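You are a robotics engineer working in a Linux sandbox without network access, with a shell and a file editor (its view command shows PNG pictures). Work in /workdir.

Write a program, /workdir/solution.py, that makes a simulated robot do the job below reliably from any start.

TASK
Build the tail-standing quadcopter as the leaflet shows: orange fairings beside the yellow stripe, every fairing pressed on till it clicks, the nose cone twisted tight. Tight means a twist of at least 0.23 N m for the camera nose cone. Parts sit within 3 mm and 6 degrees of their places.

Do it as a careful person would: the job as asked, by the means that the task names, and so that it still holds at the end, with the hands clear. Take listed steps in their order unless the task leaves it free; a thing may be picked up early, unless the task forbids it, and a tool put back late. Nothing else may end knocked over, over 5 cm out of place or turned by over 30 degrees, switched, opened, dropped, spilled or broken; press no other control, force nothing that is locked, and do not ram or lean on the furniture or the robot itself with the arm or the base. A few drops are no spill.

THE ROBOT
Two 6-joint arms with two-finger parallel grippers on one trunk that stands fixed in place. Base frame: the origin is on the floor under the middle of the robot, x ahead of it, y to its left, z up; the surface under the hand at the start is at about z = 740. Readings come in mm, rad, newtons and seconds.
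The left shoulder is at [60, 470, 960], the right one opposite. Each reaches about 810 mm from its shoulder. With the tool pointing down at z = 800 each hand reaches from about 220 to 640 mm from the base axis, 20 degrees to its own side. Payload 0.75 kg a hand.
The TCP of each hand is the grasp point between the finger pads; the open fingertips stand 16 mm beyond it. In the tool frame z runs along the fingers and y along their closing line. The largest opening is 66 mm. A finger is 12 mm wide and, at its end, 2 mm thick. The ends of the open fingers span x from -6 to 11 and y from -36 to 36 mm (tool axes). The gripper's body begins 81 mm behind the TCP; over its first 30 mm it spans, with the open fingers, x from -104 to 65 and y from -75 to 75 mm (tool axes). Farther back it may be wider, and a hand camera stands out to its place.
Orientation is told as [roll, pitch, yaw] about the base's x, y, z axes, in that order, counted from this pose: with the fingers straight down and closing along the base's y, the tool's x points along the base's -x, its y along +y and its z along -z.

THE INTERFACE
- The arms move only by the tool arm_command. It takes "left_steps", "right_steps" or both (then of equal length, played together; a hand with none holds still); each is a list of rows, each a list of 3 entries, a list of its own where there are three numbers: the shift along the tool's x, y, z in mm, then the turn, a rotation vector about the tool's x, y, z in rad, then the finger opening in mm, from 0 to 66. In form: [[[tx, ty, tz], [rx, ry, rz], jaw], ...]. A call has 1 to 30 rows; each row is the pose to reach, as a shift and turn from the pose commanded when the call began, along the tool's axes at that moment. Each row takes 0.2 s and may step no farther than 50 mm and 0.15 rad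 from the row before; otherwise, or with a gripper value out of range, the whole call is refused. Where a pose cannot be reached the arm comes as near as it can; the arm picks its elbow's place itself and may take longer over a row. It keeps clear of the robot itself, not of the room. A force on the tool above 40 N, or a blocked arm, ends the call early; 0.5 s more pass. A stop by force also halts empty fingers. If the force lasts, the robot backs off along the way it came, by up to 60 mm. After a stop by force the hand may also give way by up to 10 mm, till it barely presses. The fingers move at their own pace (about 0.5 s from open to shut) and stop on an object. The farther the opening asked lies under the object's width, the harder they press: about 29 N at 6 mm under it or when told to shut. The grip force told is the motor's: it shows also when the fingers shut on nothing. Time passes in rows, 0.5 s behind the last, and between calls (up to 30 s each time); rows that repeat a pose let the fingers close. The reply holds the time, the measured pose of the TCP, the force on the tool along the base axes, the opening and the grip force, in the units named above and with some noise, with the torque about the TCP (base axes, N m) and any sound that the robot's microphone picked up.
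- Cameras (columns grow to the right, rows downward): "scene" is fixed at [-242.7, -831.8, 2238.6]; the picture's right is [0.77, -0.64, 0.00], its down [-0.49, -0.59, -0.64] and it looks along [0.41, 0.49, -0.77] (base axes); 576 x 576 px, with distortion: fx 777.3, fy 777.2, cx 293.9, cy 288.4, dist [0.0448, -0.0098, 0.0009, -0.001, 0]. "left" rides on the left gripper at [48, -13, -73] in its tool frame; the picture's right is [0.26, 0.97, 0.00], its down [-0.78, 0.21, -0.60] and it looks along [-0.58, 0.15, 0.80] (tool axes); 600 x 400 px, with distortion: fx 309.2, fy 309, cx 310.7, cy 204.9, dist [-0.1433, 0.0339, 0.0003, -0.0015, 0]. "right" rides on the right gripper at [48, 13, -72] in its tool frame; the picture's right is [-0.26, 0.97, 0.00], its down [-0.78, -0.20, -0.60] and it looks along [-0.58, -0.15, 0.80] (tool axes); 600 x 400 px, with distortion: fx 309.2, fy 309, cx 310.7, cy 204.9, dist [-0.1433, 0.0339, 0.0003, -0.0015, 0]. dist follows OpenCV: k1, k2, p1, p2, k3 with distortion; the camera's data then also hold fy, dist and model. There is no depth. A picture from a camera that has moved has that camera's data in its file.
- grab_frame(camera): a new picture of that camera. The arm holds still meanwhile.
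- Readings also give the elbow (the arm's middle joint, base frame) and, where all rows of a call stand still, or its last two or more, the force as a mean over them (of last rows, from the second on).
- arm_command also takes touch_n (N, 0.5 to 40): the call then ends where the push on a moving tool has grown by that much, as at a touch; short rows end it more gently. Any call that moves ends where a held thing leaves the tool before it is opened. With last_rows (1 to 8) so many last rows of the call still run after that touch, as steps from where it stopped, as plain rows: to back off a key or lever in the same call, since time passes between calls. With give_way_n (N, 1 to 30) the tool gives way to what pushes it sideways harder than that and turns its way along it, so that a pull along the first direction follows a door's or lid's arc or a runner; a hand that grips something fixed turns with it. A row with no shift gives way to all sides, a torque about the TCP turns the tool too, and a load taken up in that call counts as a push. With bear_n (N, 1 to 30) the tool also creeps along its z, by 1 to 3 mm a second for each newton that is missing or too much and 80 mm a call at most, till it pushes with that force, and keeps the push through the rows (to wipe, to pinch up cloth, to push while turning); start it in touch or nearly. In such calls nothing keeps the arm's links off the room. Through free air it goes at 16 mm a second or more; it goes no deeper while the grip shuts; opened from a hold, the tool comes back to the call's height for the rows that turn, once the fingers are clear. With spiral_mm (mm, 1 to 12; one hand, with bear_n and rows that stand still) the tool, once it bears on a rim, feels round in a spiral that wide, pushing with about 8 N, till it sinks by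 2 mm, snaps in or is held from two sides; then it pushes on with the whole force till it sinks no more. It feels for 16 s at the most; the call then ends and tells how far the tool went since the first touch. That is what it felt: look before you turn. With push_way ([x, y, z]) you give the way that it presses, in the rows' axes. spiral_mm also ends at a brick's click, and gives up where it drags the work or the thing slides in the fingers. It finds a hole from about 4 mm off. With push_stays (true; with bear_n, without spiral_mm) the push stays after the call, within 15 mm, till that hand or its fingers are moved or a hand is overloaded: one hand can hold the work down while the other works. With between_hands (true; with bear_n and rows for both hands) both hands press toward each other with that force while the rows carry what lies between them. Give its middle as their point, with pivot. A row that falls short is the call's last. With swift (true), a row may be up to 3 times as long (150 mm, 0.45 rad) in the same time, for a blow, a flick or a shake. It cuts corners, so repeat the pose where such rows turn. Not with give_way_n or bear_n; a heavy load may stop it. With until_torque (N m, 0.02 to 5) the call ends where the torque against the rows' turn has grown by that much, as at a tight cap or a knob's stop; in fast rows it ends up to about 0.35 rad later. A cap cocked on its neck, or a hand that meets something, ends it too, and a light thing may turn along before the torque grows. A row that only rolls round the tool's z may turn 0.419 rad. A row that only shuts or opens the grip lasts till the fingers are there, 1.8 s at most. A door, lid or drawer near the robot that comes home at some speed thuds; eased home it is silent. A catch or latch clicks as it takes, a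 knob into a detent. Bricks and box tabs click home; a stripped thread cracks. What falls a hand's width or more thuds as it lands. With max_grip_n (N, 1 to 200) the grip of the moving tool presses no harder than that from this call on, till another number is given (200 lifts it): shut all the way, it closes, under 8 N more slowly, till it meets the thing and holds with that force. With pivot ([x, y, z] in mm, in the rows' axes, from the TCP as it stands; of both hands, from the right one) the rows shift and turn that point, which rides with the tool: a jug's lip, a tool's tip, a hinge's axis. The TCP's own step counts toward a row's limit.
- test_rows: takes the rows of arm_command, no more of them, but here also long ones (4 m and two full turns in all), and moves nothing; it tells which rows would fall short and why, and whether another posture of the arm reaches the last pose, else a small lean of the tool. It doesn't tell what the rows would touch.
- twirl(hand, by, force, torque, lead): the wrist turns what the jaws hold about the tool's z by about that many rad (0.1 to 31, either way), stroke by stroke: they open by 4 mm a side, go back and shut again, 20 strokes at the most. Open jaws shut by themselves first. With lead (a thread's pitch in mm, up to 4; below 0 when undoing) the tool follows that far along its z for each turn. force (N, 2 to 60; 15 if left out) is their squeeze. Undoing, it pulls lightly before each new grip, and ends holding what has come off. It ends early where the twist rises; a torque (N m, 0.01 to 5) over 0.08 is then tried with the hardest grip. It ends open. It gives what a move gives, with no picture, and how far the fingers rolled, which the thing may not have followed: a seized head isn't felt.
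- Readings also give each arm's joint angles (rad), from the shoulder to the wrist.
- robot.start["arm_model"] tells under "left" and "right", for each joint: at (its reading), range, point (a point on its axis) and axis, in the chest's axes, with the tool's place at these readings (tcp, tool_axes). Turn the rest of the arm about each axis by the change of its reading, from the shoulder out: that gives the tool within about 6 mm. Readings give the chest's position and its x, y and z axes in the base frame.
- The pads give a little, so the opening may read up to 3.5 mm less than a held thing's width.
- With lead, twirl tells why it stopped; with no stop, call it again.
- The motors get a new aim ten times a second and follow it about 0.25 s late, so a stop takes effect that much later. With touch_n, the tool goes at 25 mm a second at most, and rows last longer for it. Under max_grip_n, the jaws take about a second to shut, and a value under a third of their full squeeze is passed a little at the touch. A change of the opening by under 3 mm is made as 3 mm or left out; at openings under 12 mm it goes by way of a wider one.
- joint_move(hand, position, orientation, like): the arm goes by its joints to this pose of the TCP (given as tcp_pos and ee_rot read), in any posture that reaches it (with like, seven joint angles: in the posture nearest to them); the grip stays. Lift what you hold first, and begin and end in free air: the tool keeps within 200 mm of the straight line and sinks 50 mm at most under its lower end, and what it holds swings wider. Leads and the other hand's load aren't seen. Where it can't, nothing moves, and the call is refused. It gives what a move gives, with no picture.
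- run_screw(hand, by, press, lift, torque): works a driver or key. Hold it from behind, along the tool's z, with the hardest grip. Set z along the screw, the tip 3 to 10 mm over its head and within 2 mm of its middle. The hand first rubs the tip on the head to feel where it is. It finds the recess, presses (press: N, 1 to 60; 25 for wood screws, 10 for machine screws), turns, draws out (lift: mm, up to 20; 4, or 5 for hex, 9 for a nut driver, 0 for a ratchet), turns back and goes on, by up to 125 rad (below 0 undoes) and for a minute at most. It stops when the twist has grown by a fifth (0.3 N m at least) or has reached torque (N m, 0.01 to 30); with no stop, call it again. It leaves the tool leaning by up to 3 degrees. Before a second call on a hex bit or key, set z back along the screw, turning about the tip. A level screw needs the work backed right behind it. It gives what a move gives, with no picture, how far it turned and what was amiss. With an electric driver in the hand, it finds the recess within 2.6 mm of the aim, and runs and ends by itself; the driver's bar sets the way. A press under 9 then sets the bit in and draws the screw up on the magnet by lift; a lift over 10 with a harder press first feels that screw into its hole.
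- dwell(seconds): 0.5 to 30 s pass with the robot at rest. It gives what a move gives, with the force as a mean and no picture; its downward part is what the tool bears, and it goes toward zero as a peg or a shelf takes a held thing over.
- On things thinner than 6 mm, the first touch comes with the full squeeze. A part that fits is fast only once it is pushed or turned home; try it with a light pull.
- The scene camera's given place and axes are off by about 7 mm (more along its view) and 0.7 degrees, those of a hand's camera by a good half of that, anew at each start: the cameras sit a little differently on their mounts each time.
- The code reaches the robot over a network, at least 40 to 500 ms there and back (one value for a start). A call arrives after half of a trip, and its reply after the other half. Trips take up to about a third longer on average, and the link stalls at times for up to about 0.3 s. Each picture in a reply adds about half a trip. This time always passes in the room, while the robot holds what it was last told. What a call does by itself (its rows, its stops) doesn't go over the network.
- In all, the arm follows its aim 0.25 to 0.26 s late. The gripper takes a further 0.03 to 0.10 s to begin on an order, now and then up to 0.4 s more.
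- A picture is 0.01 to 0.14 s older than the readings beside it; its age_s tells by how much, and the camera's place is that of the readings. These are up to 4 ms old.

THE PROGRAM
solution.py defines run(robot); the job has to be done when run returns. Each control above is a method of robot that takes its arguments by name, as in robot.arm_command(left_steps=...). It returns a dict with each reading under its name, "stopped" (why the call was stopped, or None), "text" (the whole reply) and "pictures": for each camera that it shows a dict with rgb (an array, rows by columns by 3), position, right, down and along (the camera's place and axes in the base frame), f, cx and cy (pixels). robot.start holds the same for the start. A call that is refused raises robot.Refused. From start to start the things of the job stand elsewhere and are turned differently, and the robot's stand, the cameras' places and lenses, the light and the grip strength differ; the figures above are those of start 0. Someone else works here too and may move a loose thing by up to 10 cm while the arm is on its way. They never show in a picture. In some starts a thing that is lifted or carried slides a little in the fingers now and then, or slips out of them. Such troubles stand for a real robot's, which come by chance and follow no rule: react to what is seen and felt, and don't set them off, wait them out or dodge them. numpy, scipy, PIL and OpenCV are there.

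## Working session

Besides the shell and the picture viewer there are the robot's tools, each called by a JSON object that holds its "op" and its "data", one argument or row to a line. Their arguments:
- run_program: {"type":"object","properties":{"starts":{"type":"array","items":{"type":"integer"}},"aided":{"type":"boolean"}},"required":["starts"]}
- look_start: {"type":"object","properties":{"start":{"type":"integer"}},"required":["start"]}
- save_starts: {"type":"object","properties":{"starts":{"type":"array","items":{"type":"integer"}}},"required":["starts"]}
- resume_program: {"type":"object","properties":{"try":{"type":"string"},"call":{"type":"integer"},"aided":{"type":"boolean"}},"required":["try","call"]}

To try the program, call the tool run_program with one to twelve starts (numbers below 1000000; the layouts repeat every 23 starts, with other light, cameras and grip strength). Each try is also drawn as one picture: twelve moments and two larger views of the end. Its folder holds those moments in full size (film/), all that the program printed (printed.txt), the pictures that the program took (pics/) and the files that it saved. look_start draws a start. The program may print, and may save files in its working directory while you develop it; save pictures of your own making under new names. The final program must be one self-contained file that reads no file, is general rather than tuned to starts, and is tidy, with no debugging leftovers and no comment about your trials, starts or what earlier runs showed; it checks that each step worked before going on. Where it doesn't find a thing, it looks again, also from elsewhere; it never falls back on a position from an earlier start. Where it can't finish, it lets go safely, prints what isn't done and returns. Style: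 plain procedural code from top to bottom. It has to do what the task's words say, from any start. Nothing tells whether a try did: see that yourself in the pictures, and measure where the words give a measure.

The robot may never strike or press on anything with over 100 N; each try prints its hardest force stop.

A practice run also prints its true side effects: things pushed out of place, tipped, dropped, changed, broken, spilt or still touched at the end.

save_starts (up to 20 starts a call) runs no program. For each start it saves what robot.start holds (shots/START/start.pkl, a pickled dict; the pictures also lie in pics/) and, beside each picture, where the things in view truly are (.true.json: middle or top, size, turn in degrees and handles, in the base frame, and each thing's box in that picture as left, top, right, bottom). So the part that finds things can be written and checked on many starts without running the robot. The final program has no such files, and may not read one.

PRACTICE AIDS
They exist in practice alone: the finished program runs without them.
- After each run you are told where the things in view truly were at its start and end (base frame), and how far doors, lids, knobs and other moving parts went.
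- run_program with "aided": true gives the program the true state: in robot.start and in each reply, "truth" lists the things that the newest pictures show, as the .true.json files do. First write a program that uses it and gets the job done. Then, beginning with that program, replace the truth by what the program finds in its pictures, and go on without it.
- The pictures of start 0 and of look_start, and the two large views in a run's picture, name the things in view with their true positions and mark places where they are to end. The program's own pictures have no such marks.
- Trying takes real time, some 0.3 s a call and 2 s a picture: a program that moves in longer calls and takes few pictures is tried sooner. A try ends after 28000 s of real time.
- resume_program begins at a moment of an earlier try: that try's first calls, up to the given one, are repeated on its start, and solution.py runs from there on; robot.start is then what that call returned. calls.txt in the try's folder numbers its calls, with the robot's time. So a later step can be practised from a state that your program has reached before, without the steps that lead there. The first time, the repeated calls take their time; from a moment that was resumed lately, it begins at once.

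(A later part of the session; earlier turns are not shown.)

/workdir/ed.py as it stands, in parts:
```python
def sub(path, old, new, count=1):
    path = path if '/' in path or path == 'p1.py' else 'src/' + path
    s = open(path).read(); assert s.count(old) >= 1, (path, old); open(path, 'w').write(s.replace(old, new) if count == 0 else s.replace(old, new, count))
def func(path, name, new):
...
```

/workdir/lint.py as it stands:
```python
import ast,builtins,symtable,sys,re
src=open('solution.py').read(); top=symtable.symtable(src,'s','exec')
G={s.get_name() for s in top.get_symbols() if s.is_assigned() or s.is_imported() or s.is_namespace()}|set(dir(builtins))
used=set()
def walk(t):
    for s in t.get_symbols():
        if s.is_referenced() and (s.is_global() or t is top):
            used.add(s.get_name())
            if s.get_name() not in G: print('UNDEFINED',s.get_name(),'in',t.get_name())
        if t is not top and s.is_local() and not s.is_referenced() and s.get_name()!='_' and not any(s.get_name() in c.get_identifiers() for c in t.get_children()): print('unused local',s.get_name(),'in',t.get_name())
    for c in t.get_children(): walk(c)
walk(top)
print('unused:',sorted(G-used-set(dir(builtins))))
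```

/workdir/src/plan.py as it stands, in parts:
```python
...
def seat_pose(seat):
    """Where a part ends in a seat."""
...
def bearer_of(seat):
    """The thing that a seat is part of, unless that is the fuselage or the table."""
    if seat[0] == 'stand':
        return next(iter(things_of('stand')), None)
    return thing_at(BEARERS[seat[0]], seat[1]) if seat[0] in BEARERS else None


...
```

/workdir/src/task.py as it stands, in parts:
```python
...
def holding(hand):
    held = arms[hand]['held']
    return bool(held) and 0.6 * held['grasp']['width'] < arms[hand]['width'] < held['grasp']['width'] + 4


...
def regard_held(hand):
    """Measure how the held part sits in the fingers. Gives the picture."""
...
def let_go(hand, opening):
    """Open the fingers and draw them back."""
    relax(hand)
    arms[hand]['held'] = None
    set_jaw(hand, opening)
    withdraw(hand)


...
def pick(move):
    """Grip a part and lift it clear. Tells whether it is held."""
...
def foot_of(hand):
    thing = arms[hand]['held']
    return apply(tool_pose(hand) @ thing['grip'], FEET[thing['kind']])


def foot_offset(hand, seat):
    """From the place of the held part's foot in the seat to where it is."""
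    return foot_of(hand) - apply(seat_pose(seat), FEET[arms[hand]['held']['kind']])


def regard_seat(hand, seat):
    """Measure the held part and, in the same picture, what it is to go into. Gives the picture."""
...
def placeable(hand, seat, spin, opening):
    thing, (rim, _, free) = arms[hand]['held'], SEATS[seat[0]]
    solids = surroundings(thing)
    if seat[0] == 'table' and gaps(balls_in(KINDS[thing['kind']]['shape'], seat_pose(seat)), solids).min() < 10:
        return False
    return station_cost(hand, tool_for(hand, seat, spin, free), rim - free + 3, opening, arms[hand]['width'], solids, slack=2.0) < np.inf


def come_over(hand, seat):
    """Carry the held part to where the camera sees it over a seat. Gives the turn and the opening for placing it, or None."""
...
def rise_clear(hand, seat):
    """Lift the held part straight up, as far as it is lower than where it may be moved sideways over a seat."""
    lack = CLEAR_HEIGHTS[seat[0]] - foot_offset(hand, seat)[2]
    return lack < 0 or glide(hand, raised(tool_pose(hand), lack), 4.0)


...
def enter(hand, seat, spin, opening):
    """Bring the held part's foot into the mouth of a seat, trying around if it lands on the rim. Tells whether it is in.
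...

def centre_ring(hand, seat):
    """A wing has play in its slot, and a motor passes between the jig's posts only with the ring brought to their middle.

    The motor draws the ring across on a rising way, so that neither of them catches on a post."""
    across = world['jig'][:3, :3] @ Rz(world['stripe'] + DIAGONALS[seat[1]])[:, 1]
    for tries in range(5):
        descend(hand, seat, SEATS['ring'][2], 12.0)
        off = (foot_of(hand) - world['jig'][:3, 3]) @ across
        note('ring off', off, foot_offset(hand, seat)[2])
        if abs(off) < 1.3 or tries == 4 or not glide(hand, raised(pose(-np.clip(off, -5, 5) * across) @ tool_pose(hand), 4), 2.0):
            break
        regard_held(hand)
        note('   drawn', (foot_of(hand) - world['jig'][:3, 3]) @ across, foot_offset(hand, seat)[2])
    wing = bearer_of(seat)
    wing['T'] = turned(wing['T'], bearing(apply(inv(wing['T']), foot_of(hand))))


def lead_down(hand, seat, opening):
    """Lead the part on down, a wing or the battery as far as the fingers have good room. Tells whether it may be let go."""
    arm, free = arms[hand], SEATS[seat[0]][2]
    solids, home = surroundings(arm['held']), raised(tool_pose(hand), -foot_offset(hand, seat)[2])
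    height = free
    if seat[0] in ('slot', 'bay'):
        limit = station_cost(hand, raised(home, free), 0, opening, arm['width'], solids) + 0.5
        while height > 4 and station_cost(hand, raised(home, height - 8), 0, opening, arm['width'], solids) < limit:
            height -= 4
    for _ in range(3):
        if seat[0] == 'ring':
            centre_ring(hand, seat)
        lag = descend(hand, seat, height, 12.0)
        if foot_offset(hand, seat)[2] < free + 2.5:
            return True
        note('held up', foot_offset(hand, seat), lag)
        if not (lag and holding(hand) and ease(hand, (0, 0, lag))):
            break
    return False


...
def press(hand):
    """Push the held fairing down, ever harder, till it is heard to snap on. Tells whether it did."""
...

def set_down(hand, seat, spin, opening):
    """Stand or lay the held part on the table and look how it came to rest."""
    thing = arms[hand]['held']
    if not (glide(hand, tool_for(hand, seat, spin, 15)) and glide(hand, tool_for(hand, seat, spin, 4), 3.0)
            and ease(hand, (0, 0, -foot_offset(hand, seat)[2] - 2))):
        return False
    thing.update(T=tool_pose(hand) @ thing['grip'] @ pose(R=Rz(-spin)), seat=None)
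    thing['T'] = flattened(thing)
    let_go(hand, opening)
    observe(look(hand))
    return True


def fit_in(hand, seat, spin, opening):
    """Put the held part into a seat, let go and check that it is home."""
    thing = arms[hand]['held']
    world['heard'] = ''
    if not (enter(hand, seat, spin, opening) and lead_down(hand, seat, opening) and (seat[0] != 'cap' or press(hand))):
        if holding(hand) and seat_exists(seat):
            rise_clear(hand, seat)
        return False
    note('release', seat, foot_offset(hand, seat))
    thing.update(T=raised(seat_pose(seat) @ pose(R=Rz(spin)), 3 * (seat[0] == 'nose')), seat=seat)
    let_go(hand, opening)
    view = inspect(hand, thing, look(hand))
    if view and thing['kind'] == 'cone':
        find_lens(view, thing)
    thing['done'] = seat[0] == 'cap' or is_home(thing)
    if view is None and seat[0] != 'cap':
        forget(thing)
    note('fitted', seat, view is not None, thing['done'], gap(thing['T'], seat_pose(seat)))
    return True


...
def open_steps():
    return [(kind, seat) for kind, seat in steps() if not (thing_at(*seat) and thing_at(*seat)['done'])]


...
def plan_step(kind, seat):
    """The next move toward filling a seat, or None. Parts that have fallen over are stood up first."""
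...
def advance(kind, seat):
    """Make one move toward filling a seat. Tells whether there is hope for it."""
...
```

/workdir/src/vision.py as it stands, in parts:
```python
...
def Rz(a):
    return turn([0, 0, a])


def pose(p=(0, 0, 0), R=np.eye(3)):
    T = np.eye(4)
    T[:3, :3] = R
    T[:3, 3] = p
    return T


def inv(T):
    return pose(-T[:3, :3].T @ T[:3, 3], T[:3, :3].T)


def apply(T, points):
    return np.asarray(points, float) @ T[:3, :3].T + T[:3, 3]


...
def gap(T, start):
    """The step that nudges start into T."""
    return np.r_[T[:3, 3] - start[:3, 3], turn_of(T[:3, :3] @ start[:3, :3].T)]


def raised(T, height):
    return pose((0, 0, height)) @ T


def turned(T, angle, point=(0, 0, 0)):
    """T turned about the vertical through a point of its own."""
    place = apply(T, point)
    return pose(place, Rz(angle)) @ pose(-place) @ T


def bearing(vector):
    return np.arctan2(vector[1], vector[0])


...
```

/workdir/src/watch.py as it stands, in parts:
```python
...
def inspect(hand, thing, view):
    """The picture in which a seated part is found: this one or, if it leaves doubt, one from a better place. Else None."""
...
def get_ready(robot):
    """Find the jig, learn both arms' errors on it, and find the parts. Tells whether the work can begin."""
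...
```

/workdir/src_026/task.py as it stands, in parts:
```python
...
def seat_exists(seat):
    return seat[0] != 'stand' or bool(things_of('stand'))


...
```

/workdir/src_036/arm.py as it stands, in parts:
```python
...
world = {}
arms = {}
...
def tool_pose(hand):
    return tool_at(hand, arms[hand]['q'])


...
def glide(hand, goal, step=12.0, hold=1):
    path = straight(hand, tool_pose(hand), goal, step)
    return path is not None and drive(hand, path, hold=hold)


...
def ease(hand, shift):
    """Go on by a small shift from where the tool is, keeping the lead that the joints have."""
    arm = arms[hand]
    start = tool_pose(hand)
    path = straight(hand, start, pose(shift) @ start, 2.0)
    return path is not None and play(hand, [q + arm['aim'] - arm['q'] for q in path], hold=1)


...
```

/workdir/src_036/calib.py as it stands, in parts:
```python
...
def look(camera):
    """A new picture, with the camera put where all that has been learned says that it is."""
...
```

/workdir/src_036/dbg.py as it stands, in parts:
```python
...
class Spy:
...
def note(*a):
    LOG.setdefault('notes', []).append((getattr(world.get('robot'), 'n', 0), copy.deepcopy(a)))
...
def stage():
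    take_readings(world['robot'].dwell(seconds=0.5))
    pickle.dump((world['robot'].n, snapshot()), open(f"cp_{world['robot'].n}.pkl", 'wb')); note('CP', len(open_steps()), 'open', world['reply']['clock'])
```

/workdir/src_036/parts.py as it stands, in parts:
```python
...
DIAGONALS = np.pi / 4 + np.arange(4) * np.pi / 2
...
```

```bash
cd /workdir && cat src/watch.py
```

```text
# ---------------------------------------------------------------- keeping track of things

def rest_of(thing):
    return max(KINDS[thing['kind']]['rests'], key=lambda rest: rest[2, :3] @ thing['T'][2, :3])


def flattened(thing):
    """A thing's pose, put back on the table's level."""
    level = levelled(thing['T'] @ inv(rest_of(thing)))
    level[2, 3] = world['jig'][2, 3]
    return level @ rest_of(thing)


def motors_on_stand():
    return [thing for thing in things_of('motor') if thing['seat'] and thing['seat'][0] == 'stand']


def fits(fit):
    return fit['share'] > 0.3 and fit['colour'] > 0.4 and fit['share'] + fit['colour'] > 1.05


def measure_loose(view, thing, others):
    """The best fit of a thing on the table at or near its known pose; lettering and shadows make for false fits nearby."""
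    kind, shape, T = thing['kind'], KINDS[thing['kind']]['shape'], flattened(thing)
    fit = measure(view, kind, T, others)
    if fit['share'] > 0.7 or sharpness(view, T) < 0.7 or kind == 'leaflet':
        return fit
    spins = np.arange(-0.4, 0.41, 0.05) if kind in ('battery', 'wing') or is_lying(T) else [0]
    shifts = np.array(list(itertools.product(range(-12, 13), range(-12, 13), (-1.2, 0, 1.2))))
    starts = scan(view, shape, [turned(T, spin, middle_of(shape)) for spin in spins], shifts, others)
    return max([fit] + [measure(view, kind, start, others, 1.5, 0.04) for start in starts], key=evidence)


def recheck(view, thing):
    """Measure a thing on the table anew if the picture is clear enough for that, and forget it if it isn't there."""
    kind, others = thing['kind'], bodies_but(thing)
    pixels, shown = showing(view, KINDS[kind]['shape'], thing['T'], others)
    if shown < (0.6 if kind == 'leaflet' else 0.3) or sharpness(view, thing['T']) < 0.3:
        return
    clear = clarity(view, thing['T'], shown)
    gone = shown > 0.5 and colour_share(view, kind, pixels) < 0.2
    if clear > 0.6 * min(thing['clarity'], 1.0):
        fit = measure_loose(view, thing, others)
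        note('recheck', kind, gap(fit['T'], thing['T'])[[0, 1, 2, 5]], clear, fit['share'], fit['colour'], shown)
        gone = not fits(fit) and (gone or (clear > 0.3 and (shown > 0.6 or fit['colour'] < 0.3)))
        if fits(fit):
            thing.update(T=fit['T'], view=view, fit=fit, clarity=clear)
            for motor in motors_on_stand() if kind == 'stand' else ():
                motor['T'] = seat_pose(motor['seat'])
    if gone:
        note('gone', kind, thing['T'][:3, 3], clear)
        forget(thing, *(motors_on_stand() if kind == 'stand' else ()))


def reconsider(view, thing):
    """A thing whose edges fit poorly may have fallen over, and a fallen fairing is much like a standing one:
    take the pose that fits clearly better, if there is one."""
    doubtful = thing['fit']['share'] < 0.6 or KINDS[thing['kind']]['shape'] is FAIRING
    fit = best_guess(view, thing['kind'], bodies_but(thing)) if doubtful else None
    if fit and np.linalg.norm((fit['T'] - thing['T'])[:2, 3]) < 90 and evidence(fit) > 1.25 * evidence(thing['fit']) + 10:
        note('reconsidered', thing['kind'], gap(fit['T'], thing['T']))
        thing.update(T=fit['T'], fit=fit)


def facing(eye, T):
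    """How squarely the lens of a cone at T is seen from a place."""
    lens = T @ LENS
    return unit(eye - lens[:3, 3]) @ lens[:3, 2]


def lens_roughness(view, T, others):
    """The mean contrast in the picture where the lens of a cone at T would be, or nan where it can't be seen face on."""
    lens = T @ LENS
    points = apply(lens, [(r * np.cos(a), r * np.sin(a), 0.3) for r in (2, 4, 6) for a in np.arange(12) * np.pi / 6])
    pixels = pixels_of(view, points)
    seen = in_picture(view, pixels) & ~hidden(points, view['T'][:3, 3], others)
    if facing(view['T'][:3, 3], T) < 0.62 or seen.mean() < 0.8:
        return np.nan
    step = max(1.0, 0.7 * sharpness(view, lens))
    left, right, up, down = (sample(view['tone'], pixels[None, seen] + step * np.array(way)).mean(2) for way in ((-1, 0), (1, 0), (0, -1), (0, 1)))
    return np.median(np.hypot(right - left, down - up))


def face_cone(view, cone):
    """Only its lens, the one rough spot on the smooth dome, tells how the cone is turned. Tells whether it was seen face on."""
    others = bodies_but(cone)
    poses = [turned(cone['T'], angle) for angle in np.arange(60) * np.pi / 30]
    rough = np.array([lens_roughness(view, T, others) for T in poses])
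    seen = np.isfinite(rough).sum() > 7 and np.nanmax(rough) > 3.5 * np.nanmin(rough)
    if seen or np.isfinite(rough[0]):
        starts = (np.nanargmax(rough) + np.arange(-6, 7)) % 60 if seen else np.flatnonzero(np.isnan(rough))[::2]
        starts = [k for k in starts if not rough[k] < 0.6 * np.nanmax(rough)]
        cone['T'] = max((measure(view, 'cone', poses[k], others, 0.5, 0.1) for k in starts), key=evidence)['T']
    note('lens', seen, np.degrees(bearing(cone['T'][:3, 0])), facing(view['T'][:3, 3], cone['T']))
    return seen and facing(view['T'][:3, 3], cone['T']) > 0.8


def measure_seated(view, kind, seat, T, others):
    """The best fit of a part in a seat, at its place or as far above it as it may have stuck."""
    shift, spin = dict(slot=(0.5, 0.025), bay=(0.6, 0.02), nose=(0.8, 0.2), stand=(2.0, 0)).get(seat[0], (1.5, 0))
    best = measure(view, kind, T, others, shift, spin, 1.0)
    for height in np.arange(4, SEATS[seat[0]][0] + 2, 4) if best['share'] < 0.6 else ():
        fit = measure(view, kind, raised(seat_pose(seat), height), others, shift, spin, 2.0)
        if fit['share'] > best['share'] + 0.15 and fit['count'] > best['count']:
            best = fit
    note('seated', kind, seat, gap(best['T'], seat_pose(seat))[[0, 1, 2, 5]], best['share'], best['colour'], best['shown'])
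    return best


def least_shown(kind):
    """How much of a seated part must show for it to be judged; motors and the battery are mostly sunk in their seats."""
    return dict(motor=0.15, battery=0.12).get(kind, 0.3)


def is_home(thing):
    off = gap(thing['T'], seat_pose(thing['seat']))
    return off[2] < 4.5 and abs(off[5]) < 0.07 if thing['kind'] == 'cone' else off[2] < 2


def remeasure(view, thing):
    """Measure a seated part anew. Tells whether it is there, or gives None if the picture can't tell."""
    others = bodies_but(thing)
    if showing(view, KINDS[thing['kind']]['shape'], thing['T'], others)[1] < least_shown(thing['kind']):
        return None
    fit = measure_seated(view, thing['kind'], thing['seat'], thing['T'], others)
    there = fit['share'] > 0.38 and (fits(fit) or fit['share'] > 0.6)
    if there:
        thing.update(T=fit['T'], view=view)
    return there


def remeasure_fuselage(view):
    """The fuselage has a little play in the jig, so its place is taken anew from every close picture."""
    guess = nudged(world['fuselage'], 0.3 * gap(world['jig'] @ pose(R=Rz(world['stripe'])), world['fuselage']))
    top = np.eye(6)
    top[:3, 3:] = np.cross([0, 0, FUSELAGE_TOP], np.eye(3)).T
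    spread = top @ np.diag([0.5, 0.5, 0.25, 0.001, 0.001, 0.01]) ** 2 @ top.T
    fit = match([view], FUSELAGE, guess, spread, bodies_but(), (4, 3, 2, 1.5))
    note('fuselage', apply(fit['T'], [0, 0, FUSELAGE_TOP]) - apply(world['jig'], [0, 0, FUSELAGE_TOP]), fit['share'], fit['count'])
    if fit['share'] > 0.5 and fit['count'] > 60:
        world['fuselage'] = fit['T']


def discover_seated(view, kind, seat):
    """Add the part that the picture shows in a seat that was thought to be empty, if there is one."""
    T, others = seat_pose(seat), bodies_but()
    if sharpness(view, T) > 0.8 and showing(view, KINDS[kind]['shape'], T, others)[1] > 1.6 * least_shown(kind):
        fit = measure_seated(view, kind, seat, T, others)
        if fit['share'] > 0.45 and (kind == 'motor' or fit['colour'] > 0.7):
            thing = add_thing(kind, fit['T'], seat)
            thing['done'] = seat[0] in ('slot', 'ring', 'bay') and is_home(thing)


def observe(view):
    """Bring the list of things up to date with a picture."""
    for thing in sorted(world['things'], key=lambda thing: -sharpness(view, thing['T'])):
        if thing['seat'] is None and (view['camera'] in HANDS or thing['clarity'] < 0.3):
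            recheck(view, thing)
    for kind in list(KINDS)[1:]:
        for seat in vacant_seats(kind):
            if missing(kind) and (seat[0] == 'stand' or seat in world['entered']):
                discover_seated(view, kind, seat)
        while missing(kind) and discover(view, kind):
            pass


def take_turn(hand):
    """Get the other arm out of the way."""
    return park(other(hand))


def outlooks(point, distance, hands, shape=None, T=None, others=()):
    """Postures from which a hand's camera sees a point, or the body around it: the easy and unhindered ones first."""
    solids, found = surroundings(), []
    for hand in hands:
        outward = bearing(point - arms[hand]['shoulder'])
        for swing, dip in itertools.product((0, -0.45, 0.45, -0.9, 0.9), (1.05, 0.85, 0.65, 0.45)):
            tool = viewpoint(hand, point, outward + swing, dip, distance)
            q = joints_for(hand, tool, 598.0)
            if q is not None and tool[2, 3] > world['jig'][2, 3] + 90:
                points = point[None] if shape is None else apply(T, shape['stuffing'][::5])
                blocked = hidden(points, (tool @ camera_mount(hand))[:3, 3], bodies_but() if shape is None else others).mean()
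                cost = strain(q) + 3 * crowding(hand, q, 66, solids) + 5 * blocked + (dip - 0.85) ** 2 + 0.3 * swing ** 2
                if cost < np.inf:
                    found.append((cost + 1.0 * (hand != hands[0]), hand, q))
    return [entry[1:] for entry in sorted(found, key=lambda entry: entry[0])]


def look_from(hand, q):
    """A picture from this posture with the fingers out of the way, or None."""
    if not arms[hand]['held']:
        arms[hand]['jaw'] = 66.0
    return look(hand) if take_turn(hand) and travel(hand, q) else None


def nearest_hands(point):
    return sorted(HANDS, key=lambda hand: np.linalg.norm(point - arms[hand]['shoulder']))


def look_over(point, distance=330.0, choice=0):
    """Look at a place on the table with the nearer hand, and note what is there."""
    found = outlooks(np.array([point[0], point[1], world['jig'][2, 3] + 20]), distance, nearest_hands(np.r_[point[:2], 0]))
    view = look_from(*found[choice % len(found)]) if found else None
    if view:
        observe(view)


def hints(kind):
    """Places at which the scene camera, with both arms out of the way, shows something like a thing of this kind."""
    if not (park('left') and park('right')):
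        return []
    view, places = look('scene'), []
    observe(view)
    for _, T in search(view, kind, KINDS[kind]['rests'], bodies_but()) if missing(kind) else ():
        place = apply(T, middle_of(KINDS[kind]['shape']))
        if all(np.linalg.norm(place - known) > 70 for known in places):
            places.append(place)
    return places[:3]


def seek(kind, near):
    """Look for the missing things of a kind: near a place, where the scene camera hints at them, and then all over the table."""
    places = sorted(itertools.product((350, 530, 700), range(-450, 451, 180)), key=lambda place: np.linalg.norm(near[:2] - place))
    if missing(kind):
        look_over(near, 250.0)
    hinted = hints(kind) if missing(kind) else []
    stops = [(place, 230.0, choice) for choice in (0, 5) for place in hinted] + [(near, 230.0, 5)]
    for stop in stops + [(place, 330.0, 0) for place in places] + [(place, 240.0, 6) for place in places]:
        if missing(kind):
            look_over(*stop)


def inspect(hand, thing, view):
    """The picture in which a seated part is found: this one or, if it leaves doubt, one from a better place. Else None."""
    if remeasure(view, thing):
        return view
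    shape = KINDS[thing['kind']]['shape']
    middle = apply(thing['T'], middle_of(shape))
    for hand, q in outlooks(middle, 180.0, (hand, other(hand)), shape, thing['T'], bodies_but(thing))[:7:3]:
        view = look_from(hand, q)
        if view and remeasure(view, thing):
            return view
    return None


def find_lens(view, cone):
    """Look at the seated cone from further sides till its lens is seen face on."""
    if face_cone(view, cone):
        return
    found = outlooks(apply(cone['T'], middle_of(CONE)), 190.0, HANDS, CONE, cone['T'], bodies_but(cone))
    for _ in range(min(3, len(found))):
        square = [facing((tool_at(hand, q) @ camera_mount(hand))[:3, 3], cone['T']) for hand, q in found]
        view = look_from(*found.pop(np.argmax(np.minimum(square, 0.88))))
        if view and remeasure(view, cone) and face_cone(view, cone):
            return


# ---------------------------------------------------------------- getting ready

def find_jig():
    """The jig as the scene camera shows it, with both arms out of the way."""
    for _ in range(3):
        view = look('scene')
        for score, T in search(view, 'jig', KINDS['jig']['rests'], [])[:2]:
            fit = max((measure(view, 'jig', T @ pose(R=Rz(yaw)), (), 5.0, 0.1) for yaw in np.arange(-3, 4) * np.pi / 14),
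                      key=lambda fit: fit['count'])
            note('scene jig', fit['T'][:3, 3], bearing(fit['T'][:3, 0]), score, fit['share'])
            if score > 0.4 and fit['share'] > 0.35:
                world['first_jig'] = world['jig'] = pose([*fit['T'][:2, 3], TABLE_HEIGHT], levelled(fit['T'])[:3, :3])
                world['spread'] = np.diag(np.r_[ARM_ERRORS, ARM_ERRORS, 15, 15, 3, 0.06] ** 2)
                observe(view)
                return True
    return False


def stripe_votes(view):
    """For each quarter turn of the fuselage, how well the picture shows the yellow stripe where it would then be."""
    votes = []
    for k in range(4):
        points = apply(world['jig'] @ pose(R=Rz(k * QUARTER_TURN)), [(-28.5, y, z) for y in (-3, 3) for z in range(76, 123, 5)])
        pixels = pixels_of(view, points)
        seen = pixels[in_picture(view, pixels) & ~hidden(points, view['T'][:3, 3], [(JIG, world['jig'])], 0.4)].round().astype(int)
        votes.append((2 * tints(view)['yellow'][seen[:, 1], seen[:, 0]] - 1).sum())
    return np.array(votes)


def learn_arm(hand):
    """Look at the jig from the postures that tell most about this arm's errors. Gives the votes for the stripe, or None."""
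    tried, votes = [], []
    solids = surroundings()
    while len(votes) < 8 and len(tried) < 14:
        target = world['jig'][:3, 3] + [0, 0, 100]
        outward, best = bearing(target - arms[hand]['shoulder']), (-np.inf,)
        choices = ((-0.8, -0.4, 0, 0.4, 0.8), (0.45, 0.7, 0.95), (190, 240), (-1.2, -0.6, 0, 0.6, 1.2))
        for choice in itertools.product(*choices if votes else ((0, -0.3, 0.3), (0.7, 0.9), (240, 290), (0,))):
            tool = viewpoint(hand, target, outward + choice[0], *choice[1:])
            q = joints_for(hand, tool, 595.0)
            if q is not None and choice not in tried and q[4] > 0.25 and tool[2, 3] > target[2] + 75:
                gain = np.linalg.slogdet(jig_spread(hand, q))[1] if votes else 0
                if gain > best[0] and gaps(balls_of(hand, q, 66), solids).min() > 25:
                    best = gain, choice, q
        if len(best) == 1:
            break
        tried.append(best[1])
        view = look_from(hand, best[2])
        if view and sight_jig(view):
            votes.append(stripe_votes(view))
    return np.sum(votes, 0) if len(votes) >= 5 else None


def get_ready(robot):
    """Find the jig, learn both arms' errors on it, and find the parts. Tells whether the work can begin."""
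    begin(robot)
    for hand in HANDS:
        arms[hand]['rest'] = rest_posture(hand, np.array(robot.start['pictures']['scene']['position']))
        drive(hand, [arms[hand]['q'] - [0, 0.15, 0, 0, 0, 0], arms[hand]['rest']])
    if not find_jig():
        return False
    votes = np.zeros(4)
    for hand in HANDS[::-1]:
        seen = learn_arm(hand)
        if seen is None:
            return False
        votes += seen
        side = np.sign(arms[hand]['shoulder'][1])
        for x, y in ((600, 130), (430, 200), (560, 350)):
            look_over((x, side * y))
    note('stripe', votes)
    world['stripe'] = votes.argmax() * QUARTER_TURN
    world['fuselage'] = world['jig'] @ pose(R=Rz(world['stripe']))
    world['ready'] = True
    for kind in list(KINDS)[1:]:
        seek(kind, (things_of('stand')[0]['T'] if kind == 'motor' and things_of('stand') else world['jig'])[:3, 3])
    return True
```

```bash
cd /workdir && cat > /tmp/ed11.py <<'E'
from ed import *
func('task.py','centre_ring','''def centre_ring(hand, seat):
    """A wing has play in its slot, and a motor passes between the jig's posts only with the ring brought to their middle.

    Tells whether it got there. A ring that has caught beside a post is lifted over it by drawing the motor out aslant."""
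    across = world['jig'][:3, :3] @ Rz(world['stripe'] + DIAGONALS[seat[1]])[:, 1]
    off, caught = (foot_of(hand) - world['jig'][:3, 3]) @ across, False
    for tries in range(5):
        note('ring off', off, foot_offset(hand, seat)[2])
        if abs(off) < 1.3 or caught or not ease(hand, -np.clip(off, -3, 3) * across):
            break
        regard_held(hand)
        last, off = off, (foot_of(hand) - world['jig'][:3, 3]) @ across
        caught = tries > 0 and abs(off) > max(abs(last) - 0.4, 3)
    if caught:
        note('CAUGHT', off)
        glide(hand, raised(pose(-1.3 * off * across) @ tool_pose(hand), 14), 2.0)
    wing = bearer_of(seat)
    wing['T'] = turned(wing['T'], bearing(apply(inv(wing['T']), foot_of(hand))) * (0.7 if caught else 1))
    return not caught
''')
sub('task.py',"""        if seat[0] == 'ring':
            centre_ring(hand, seat)
""","""        if seat[0] == 'ring' and not centre_ring(hand, seat):
            break
""")
sub('task.py','''def set_down(''','''def insert(hand, seat, spin, opening):
    """Bring the held part as far into a seat as the hand is to take it, starting afresh if it sticks. Tells whether it is there."""
    for _ in range(3):
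        if not enter(hand, seat, spin, opening):
            break
        if lead_down(hand, seat, opening) and (seat[0] != 'cap' or press(hand)):
            return True
        if not (holding(hand) and rise_clear(hand, seat)):
            break
        regard_seat(hand, seat)
        if not (seat_exists(seat) and placeable(hand, seat, spin, opening)):
            break
    return False


def set_down(''')
sub('task.py',"""    if not (enter(hand, seat, spin, opening) and lead_down(hand, seat, opening) and (seat[0] != 'cap' or press(hand))):
""","""    if not insert(hand, seat, spin, opening):
""")
E
python3 /tmp/ed11.py; cat > src/e41.py <<'E'

@guarded
def run(robot):
    if not get_ready(Spy(robot)): return print('not ready')
    for _ in range(8):
        if len(open_steps()) <= 12: break
        advance(*open_steps()[0])
    stage()
    for k in (0, 3):
        seat = ('ring', k)
        for _ in range(4):
            move = plan_step('motor', seat)
            if not move or move['seat'] != seat or pick(move): break
        if not move or move['seat'] != seat: note('skip', k); continue
        hand = move['hand']
        if not holding(hand): note('no pick'); break
        st = come_over(hand, seat)
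        across = world['jig'][:3, :3] @ Rz(world['stripe'] + DIAGONALS[k])[:, 1]
        ok = False
        for trial, side in enumerate((1, -1, 1, 1, -1) if k == 0 else (-1, 1, -1, -1, 1)):
            if not (st and enter(hand, seat, *st)): note('no entry'); break
            for _ in range(2):
                off = (foot_of(hand) - world['jig'][:3, 3]) @ across
                if off * side > 5: break
                glide(hand, raised(pose((6.3 * side - off) * across) @ tool_pose(hand), 15 - foot_offset(hand, seat)[2]), 2.0)
                regard_held(hand)
            wing = bearer_of(seat); wing['T'] = turned(wing['T'], bearing(apply(inv(wing['T']), foot_of(hand))))
            rise_clear(hand, seat); regard_seat(hand, seat)
            note('TRIAL', k, hand, trial, (seat_pose(seat)[:3, 3] - world['jig'][:3, 3]) @ across, 0)
            ok = insert(hand, seat, *st)
            note('RESULT', ok, (foot_of(hand) - world['jig'][:3, 3]) @ across, foot_offset(hand, seat)[2])
            if not holding(hand): break
            if trial < 4: rise_clear(hand, seat); regard_seat(hand, seat)
        if holding(hand):
            thing = arms[hand]['held']; thing.update(T=seat_pose(seat), seat=seat, done=True)
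            let_go(hand, st[1]); inspect(hand, thing, look(hand)); note('fitted', gap(thing['T'], seat_pose(seat)))
        else: break
E
./mk.sh dbg.py e41.py; python3 lint.py | grep -v "unused local"
```

```text
unused: ['D', 'build', 'checkpoint', 'finger_shape', 'os', 'restore', 'run', 'sys', 'tag', 'truth', 'wrap']
```

{"op": "run_program", "data": {
  "starts": [101,70,85,120]
}}

```text
start 101: the program ran to its end; ended at 1102 s after 582 calls; force stops 0; side effects: none; picture: runs/038_start101/film.png
truly, at the start (base frame, mm): wing middle [547.0, 124.0, 772.0], turned -3.0 degrees; wing motor middle [347.0, -91.0, 771.0], turned 18.0 degrees; wing middle [634.0, 211.0, 772.0], turned -13.0 degrees; wing motor middle [363.0, -142.0, 771.0], turned 18.0 degrees; wing middle [554.0, 297.0, 772.0], turned 14.0 degrees; wing motor middle [380.0, -194.0, 771.0], turned 18.0 degrees; wing middle [516.0, 413.0, 772.0], turned 26.0 degrees; wing motor middle [396.0, -245.0, 771.0], turned 18.0 degrees; blue battery middle [685.0, -176.0, 777.0], turned -63.0 degrees; white fairing middle [470.0, -224.0, 761.0], turned 1.0 degrees; white fairing middle [590.0, -372.0, 761.0], turned 9.0 degrees; orange fairing middle [645.0, -105.0, 761.0], turned 7.0 degrees; orange fairing middle [540.0, -293.0, 761.0], turned 15.0 degrees; camera nose cone middle [683.0, -249.0, 778.0], turned -107.0 degrees; striped fuselage middle [525.0, 0.0, 812.0], turned -90.0 degrees; motor stand middle [371.0, -168.0, 759.0], turned -72.0 degrees
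truly, at the end (base frame, mm): wing middle [569.0, 45.0, 838.0], turned 46.0 degrees; wing motor middle [588.0, 64.0, 811.0], turned 54.0 degrees; wing middle [634.0, 211.0, 772.0], turned -13.0 degrees; wing motor middle [652.0, 21.0, 753.0], turned -39.0 degrees; wing middle [571.0, -42.0, 838.0], turned -41.0 degrees; wing motor middle [380.0, -194.0, 771.0], turned 18.0 degrees; wing middle [516.0, 413.0, 772.0], turned 26.0 degrees; wing motor middle [396.0, -246.0, 771.0], turned 18.0 degrees; blue battery middle [685.0, -176.0, 777.0], turned -63.0 degrees; white fairing middle [470.0, -224.0, 761.0], turned 1.0 degrees; white fairing middle [590.0, -372.0, 761.0], turned 9.0 degrees; orange fairing middle [645.0, -105.0, 761.0], turned 7.0 degrees; orange fairing middle [540.0, -293.0, 761.0], turned 15.0 degrees; camera nose cone middle [683.0, -249.0, 778.0], turned -107.0 degrees; striped fuselage middle [525.0, 0.0, 812.0], turned -89.0 degrees; motor stand middle [372.0, -168.0, 759.0], turned -72.0 degrees
real 1424 {'joint_move': 1, 'arm_command': 1180, 'grab_frame': 203, 'dwell': 0}

start 70: the program ran to its end; ended at 1085 s after 648 calls; force stops 1, the hardest at 40 N; side effects: none; picture: runs/038_start70/film.png
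truly, at the start (base frame, mm): wing middle [577.0, 123.0, 772.0], turned -33.0 degrees; wing motor middle [320.0, -119.0, 771.0], turned 38.0 degrees; wing middle [485.0, 238.0, 772.0], turned 11.0 degrees; wing motor middle [353.0, -161.0, 771.0], turned 38.0 degrees; wing middle [579.0, 304.0, 772.0], turned -6.0 degrees; wing motor middle [386.0, -204.0, 771.0], turned 38.0 degrees; wing middle [567.0, 390.0, 772.0], turned 41.0 degrees; wing motor middle [419.0, -246.0, 771.0], turned 38.0 degrees; blue battery middle [641.0, -166.0, 777.0], turned -46.0 degrees; white fairing middle [512.0, -232.0, 761.0], turned 28.0 degrees; white fairing middle [647.0, -254.0, 761.0], turned 18.0 degrees; orange fairing middle [511.0, -145.0, 761.0], turned -5.0 degrees; orange fairing middle [514.0, -320.0, 761.0], turned -28.0 degrees; camera nose cone middle [744.0, -196.0, 778.0], turned -64.0 degrees; striped fuselage middle [525.0, 0.0, 812.0], turned -90.0 degrees; motor stand middle [370.0, -182.0, 759.0], turned -52.0 degrees
truly, at the end (base frame, mm): wing middle [577.0, 123.0, 772.0], turned -33.0 degrees; wing motor middle [589.0, 63.0, 811.0], turned 74.0 degrees; wing middle [485.0, 238.0, 772.0], turned 11.0 degrees; wing motor middle [589.0, -63.0, 811.0], turned 123.0 degrees; wing middle [569.0, 44.0, 838.0], turned 45.0 degrees; wing motor middle [385.0, -203.0, 771.0], turned 38.0 degrees; wing middle [570.0, -44.0, 838.0], turned -44.0 degrees; wing motor middle [419.0, -245.0, 771.0], turned 38.0 degrees; blue battery middle [641.0, -166.0, 777.0], turned -46.0 degrees; white fairing middle [512.0, -232.0, 761.0], turned 28.0 degrees; white fairing middle [647.0, -254.0, 761.0], turned 18.0 degrees; orange fairing middle [511.0, -145.0, 761.0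], turned -5.0 degrees; orange fairing middle [514.0, -320.0, 761.0], turned -28.0 degrees; camera nose cone middle [744.0, -196.0, 778.0], turned -64.0 degrees; striped fuselage middle [525.0, 0.0, 812.0], turned -90.0 degrees; motor stand middle [369.0, -181.0, 759.0], turned -52.0 degrees
real 1488 {'joint_move': 2, 'arm_command': 1257, 'grab_frame': 179, 'dwell': 0}

start 85: the program ran to its end; ended at 1353 s after 793 calls; force stops 0; side effects: none; picture: runs/038_start85/film.png
truly, at the start (base frame, mm): wing middle [420.0, 103.0, 772.0], turned -12.0 degrees; wing motor middle [428.0, -108.0, 771.0], turned 17.0 degrees; wing middle [552.0, 138.0, 772.0], turned -2.0 degrees; wing motor middle [443.0, -160.0, 771.0], turned 17.0 degrees; wing middle [503.0, 277.0, 772.0], turned -18.0 degrees; wing motor middle [459.0, -212.0, 771.0], turned 17.0 degrees; wing middle [498.0, 412.0, 772.0], turned -24.0 degrees; wing motor middle [475.0, -263.0, 771.0], turned 17.0 degrees; blue battery middle [638.0, -130.0, 777.0], turned -70.0 degrees; white fairing middle [650.0, -237.0, 761.0], turned 8.0 degrees; white fairing middle [579.0, -232.0, 761.0], turned -38.0 degrees; orange fairing middle [577.0, -146.0, 761.0], turned -3.0 degrees; orange fairing middle [587.0, -302.0, 761.0], turned 1.0 degrees; camera nose cone middle [753.0, -171.0, 778.0], turned -65.0 degrees; motor stand middle [451.0, -186.0, 759.0], turned -73.0 degrees; striped fuselage middle [525.0, 0.0, 812.0], turned -90.0 degrees
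truly, at the end (base frame, mm): wing middle [420.0, 103.0, 772.0], turned -12.0 degrees; wing motor middle [588.0, 63.0, 811.0], turned -43.0 degrees; wing middle [570.0, -44.0, 838.0], turned -44.0 degrees; wing motor middle [584.0, -66.0, 828.0], turned 102.0 degrees; wing middle [569.0, 44.0, 838.0], turned 45.0 degrees; wing motor middle [459.0, -212.0, 771.0], turned 17.0 degrees; wing middle [498.0, 412.0, 772.0], turned -24.0 degrees; wing motor middle [475.0, -264.0, 771.0], turned 17.0 degrees; blue battery middle [638.0, -130.0, 777.0], turned -70.0 degrees; white fairing middle [650.0, -237.0, 761.0], turned 8.0 degrees; white fairing middle [579.0, -232.0, 761.0], turned -38.0 degrees; orange fairing middle [577.0, -146.0, 761.0], turned -3.0 degrees; orange fairing middle [587.0, -302.0, 761.0], turned 1.0 degrees; camera nose cone middle [753.0, -171.0, 778.0], turned -65.0 degrees; striped fuselage middle [525.0, 0.0, 812.0], turned -90.0 degrees; motor stand middle [451.0, -186.0, 759.0], turned -73.0 degrees
real 1955 {'joint_move': 1, 'arm_command': 1681, 'grab_frame': 220, 'dwell': 1}

start 120: the program ran to its end; ended at 913 s after 491 calls; force stops 0; side effects: none; picture: runs/038_start120/film.png
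truly, at the start (base frame, mm): wing middle [620.0, 151.0, 772.0], turned -18.0 degrees; wing motor middle [348.0, -184.0, 771.0], turned 29.0 degrees; wing middle [609.0, 235.0, 772.0], turned 4.0 degrees; wing motor middle [374.0, -232.0, 771.0], turned 29.0 degrees; wing middle [501.0, 263.0, 772.0], turned 11.0 degrees; wing motor middle [401.0, -279.0, 771.0], turned 29.0 degrees; wing middle [538.0, 354.0, 772.0], turned 2.0 degrees; wing motor middle [427.0, -326.0, 771.0], turned 29.0 degrees; blue battery middle [682.0, -186.0, 777.0], turned -64.0 degrees; white fairing middle [522.0, -156.0, 761.0], turned -19.0 degrees; white fairing middle [634.0, -365.0, 761.0], turned 27.0 degrees; orange fairing middle [618.0, -174.0, 761.0], turned -27.0 degrees; orange fairing middle [584.0, -258.0, 761.0], turned 24.0 degrees; camera nose cone middle [692.0, -262.0, 778.0], turned -86.0 degrees; motor stand middle [388.0, -255.0, 759.0], turned -61.0 degrees; striped fuselage middle [525.0, 0.0, 812.0], turned -90.0 degrees
truly, at the end (base frame, mm): wing middle [620.0, 151.0, 772.0], turned -18.0 degrees; wing motor middle [348.0, -184.0, 771.0], turned 29.0 degrees; wing middle [386.0, 142.0, 772.0], turned 30.0 degrees; wing motor middle [374.0, -232.0, 771.0], turned 29.0 degrees; wing middle [569.0, 44.0, 838.0], turned 45.0 degrees; wing motor middle [401.0, -279.0, 771.0], turned 29.0 degrees; wing middle [612.0, 239.0, 772.0], turned 3.0 degrees; wing motor middle [427.0, -326.0, 771.0], turned 29.0 degrees; blue battery middle [682.0, -186.0, 777.0], turned -64.0 degrees; white fairing middle [522.0, -156.0, 761.0], turned -19.0 degrees; white fairing middle [634.0, -365.0, 761.0], turned 27.0 degrees; orange fairing middle [618.0, -174.0, 761.0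], turned -27.0 degrees; orange fairing middle [584.0, -258.0, 761.0], turned 24.0 degrees; camera nose cone middle [692.0, -262.0, 778.0], turned -86.0 degrees; striped fuselage middle [525.0, 0.0, 812.0], turned -90.0 degrees; motor stand middle [388.0, -255.0, 759.0], turned -61.0 degrees
Traceback (most recent call last):
  File "solution.py", line 2474, in run
    try: f(robot)
         ~^^^^^^^
  File "solution.py", line 2501, in run
    move = plan_step('motor', seat)
  File "solution.py", line 2400, in plan_step
    near = [thing for thing in loose_parts() if np.linalg.norm((thing['T'] - seat_pose(seat))[:2, 3]) < 150]
                                                                             ~~~~~~~~~^^^^^^
  File "solution.py", line 1265, in seat_pose
    return levelled(bearer_of(seat)['T'] @ pose((RING_PLACE, 0, RING_HEIGHT)))
                    ~~~~~~~~~~~~~~~^^^^^
TypeError: 'NoneType' object is not subscriptable

real 1121 {'joint_move': 0, 'arm_command': 963, 'grab_frame': 111, 'dwell': 0}
```

```bash
cd /workdir; for s in 101 70 85; do echo "== $s"; grep -h "TRIAL\|ring off\|CAUGHT\|RESULT\|skip\|no pick\|no entry\|!!\|fitted \[\|probe (ring\|held up\|LOST\|not plac" runs/038_start$s/notes.txt | awk '{ if ($2=="TRIAL") printf "\n%s T k%s %s #%s %s:", $1,$3,$4,$5,$6; else if ($2=="ring") printf " %s@%s", $4,$5; else if ($2=="probe") printf " p"; else if ($2=="CAUGHT") printf " CAUGHT"; else if ($2=="RESULT") printf " => %s %s@%s", $3,$4,$5; else printf "\n   %s", substr($0,1,100) }'; echo; done
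```

```text
== 101
 p p p
191 T k0 left #0 5.64: p 5.74@15.99 6.83@11.68 4.18@11.71 4.41@11.16 CAUGHT p p 4.47@15.69 4.31@12.09 3.79@11.75 3.90@11.65 CAUGHT p 0.80@14.97 => True 0.18@11.64 p
266 T k0 left #1 -4.68: p -4.67@16.73 -3.08@11.92 -2.98@11.58 -3.88@11.93 CAUGHT p p p 4.26@12.69 4.26@11.87 4.53@11.40 CAUGHT p 1.27@11.43 => True 1.27@11.43 p
346 T k0 left #2 5.93: p 5.76@17.55 6.71@12.08 4.25@11.54 4.31@11.72 CAUGHT p p 4.61@17.03 4.73@12.19 3.75@11.57 4.52@12.22 CAUGHT p 1.11@17.78 => True 1.69@10.86 p
419 T k0 left #3 6.45: p 6.79@15.53 6.98@11.67 4.21@11.77 4.14@11.40 CAUGHT p 3.15@17.69 -0.04@17.40 => True 0.44@12.45 p
469 T k0 left #4 -3.82: p -4.50@15.75 -3.16@13.49 -2.53@11.88 -3.87@11.52 CAUGHT p 1.74@15.28 2.61@12.19 0.94@11.13 => True 0.94@11.13
   500 fitted [0.3 -0.5 -0.10 -0.00 0.00 -0.00] p
526 T k3 right #0 -5.35: p -5.09@15.87 -5.90@11.92 -2.68@11.46 0.48@11.28 => True 0.48@11.28 p
553 T k3 right #1 5.21: p 4.31@17.67 3.12@11.62 3.81@12.56 CAUGHT => False 1.16@39.81 p
   572 not placeable
   572 no entry
   582 fitted [0.00 0.00 0.00 0.00 0.00 0.00]
== 70
 p p p p
194 T k0 left #0 5.21: p 5.41@14.46 5.08@11.96 4.47@11.75 4.22@11.11 CAUGHT p p 0.73@13.62 => True 0.73@13.62 p p p p
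   275 !! stopped in row 7 (left hand): the force on the tool passed its limit at 40 N (the readings ar
279 T k0 left #1 4.07: p 4.54@16.67 5.91@11.96 2.49@10.76 0.26@9.32 => True 0.26@9.32 p
304 T k0 left #2 5.38: p 6.17@16.27 5.98@12.01 4.06@11.90 4.07@11.64 CAUGHT p 2.00@15.92 2.91@11.28 -0.16@10.36 => True -0.16@10.36 p
346 T k0 left #3 5.47: p 6.40@15.78 5.86@12.08 4.06@11.80 3.76@11.69 CAUGHT p 0.26@14.79 => True 1.67@8.87 p
396 T k0 left #4 -4.47: p -4.08@14.96 -3.27@12.06 2.08@5.46 2.27@5.44 0.56@8.53 => True 0.56@8.53
   416 fitted [1.0 -0.9 -0.4 -0.00 -0.00 -0.00] p
441 T k3 right #0 -5.26: p -5.13@15.45 -4.83@12.29 -3.98@11.91 -4.11@11.72 CAUGHT p 0.04@13.83 => True 0.17@13.54 p
488 T k3 right #1 4.41: p p p 2.06@13.79 -0.51@8.85 => True -0.51@8.85 p
537 T k3 right #2 -4.94: p -5.00@16.44 -6.28@11.79 -3.17@11.68 -0.53@11.90 => True -0.53@11.90 p
566 T k3 right #3 -4.84: p -4.77@16.82 -5.59@11.88 -3.61@11.65 -4.05@11.17 CAUGHT p p -4.48@11.98 -3.76@11.22 -1.57@7.50 -1.64@7.05 0.67@6.06 => True 0.67@6.06 p
633 T k3 right #4 4.80: p 3.52@15.34 -0.02@8.04 => True -0.02@8.04
   648 fitted [0.7 0.7 0.22 0.00 -0.00 0.00]
== 85
 p
168 T k0 left #0 6.86: p p 6.36@14.94 4.16@12.44 4.20@12.14 CAUGHT p 1.12@13.72 => True 1.28@12.91 p
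228 T k0 left #1 -4.54: p -3.86@15.06 -3.15@12.28 -3.06@12.01 CAUGHT p p -6.23@17.17 -4.67@12.16 0.74@9.49 => True 0.74@9.49 p
287 T k0 left #2 4.60: p 3.34@16.51 2.83@11.48 0.59@11.72 => True 0.59@11.72 p p p
341 T k0 left #3 4.94: p 5.40@17.03 5.16@13.22 4.21@12.68 4.08@12.77 CAUGHT p 0.04@16.12 => True 0.13@11.12 p
382 T k0 left #4 -5.48: p -6.01@17.48 -3.66@11.83 0.99@6.87 => True 0.99@6.87
   400 fitted [0.6 -1.3 -0.23 -0.00 0.00 0.00] p
421 T k3 right #0 -4.57: p p -6.02@15.54 -6.18@14.22 -4.58@13.03 -4.91@13.38 CAUGHT p -1.41@17.07 -3.09@12.49 -0.59@11.11 => True -0.59@11.11 p
474 T k3 right #1 4.75: p p p 3.87@15.53 3.10@12.24 2.27@12.10 2.83@12.20 3.22@12.67 CAUGHT p p -0.73@15.45 => True -0.13@9.79 p p
562 T k3 right #2 -5.42: p -5.57@15.81 -5.02@12.59 -4.35@12.37 -5.45@12.44 CAUGHT p 1.49@17.11 -0.77@14.08 => True -2.21@10.14 p p
617 T k3 right #3 -4.23: p -4.33@17.21 -4.81@11.68 -4.22@11.50 -4.60@11.24 CAUGHT p 0.70@17.34 => True 0.00@11.29 p p
669 T k3 right #4 5.94: p 3.52@16.99 2.92@12.55 2.54@12.29 2.62@12.55 3.11@13.43 CAUGHT p p p -5.63@12.14 -4.29@11.95 -4.40@11.43 CAUGHT p p p p p p -4.07@16.56 -5.43@12.74 -4.18@11.73 -4.74@12.24 CAUGHT => False 1.99@39.87
   793 fitted [0.00 0.00 0.00 0.00 0.00 0.00]
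```

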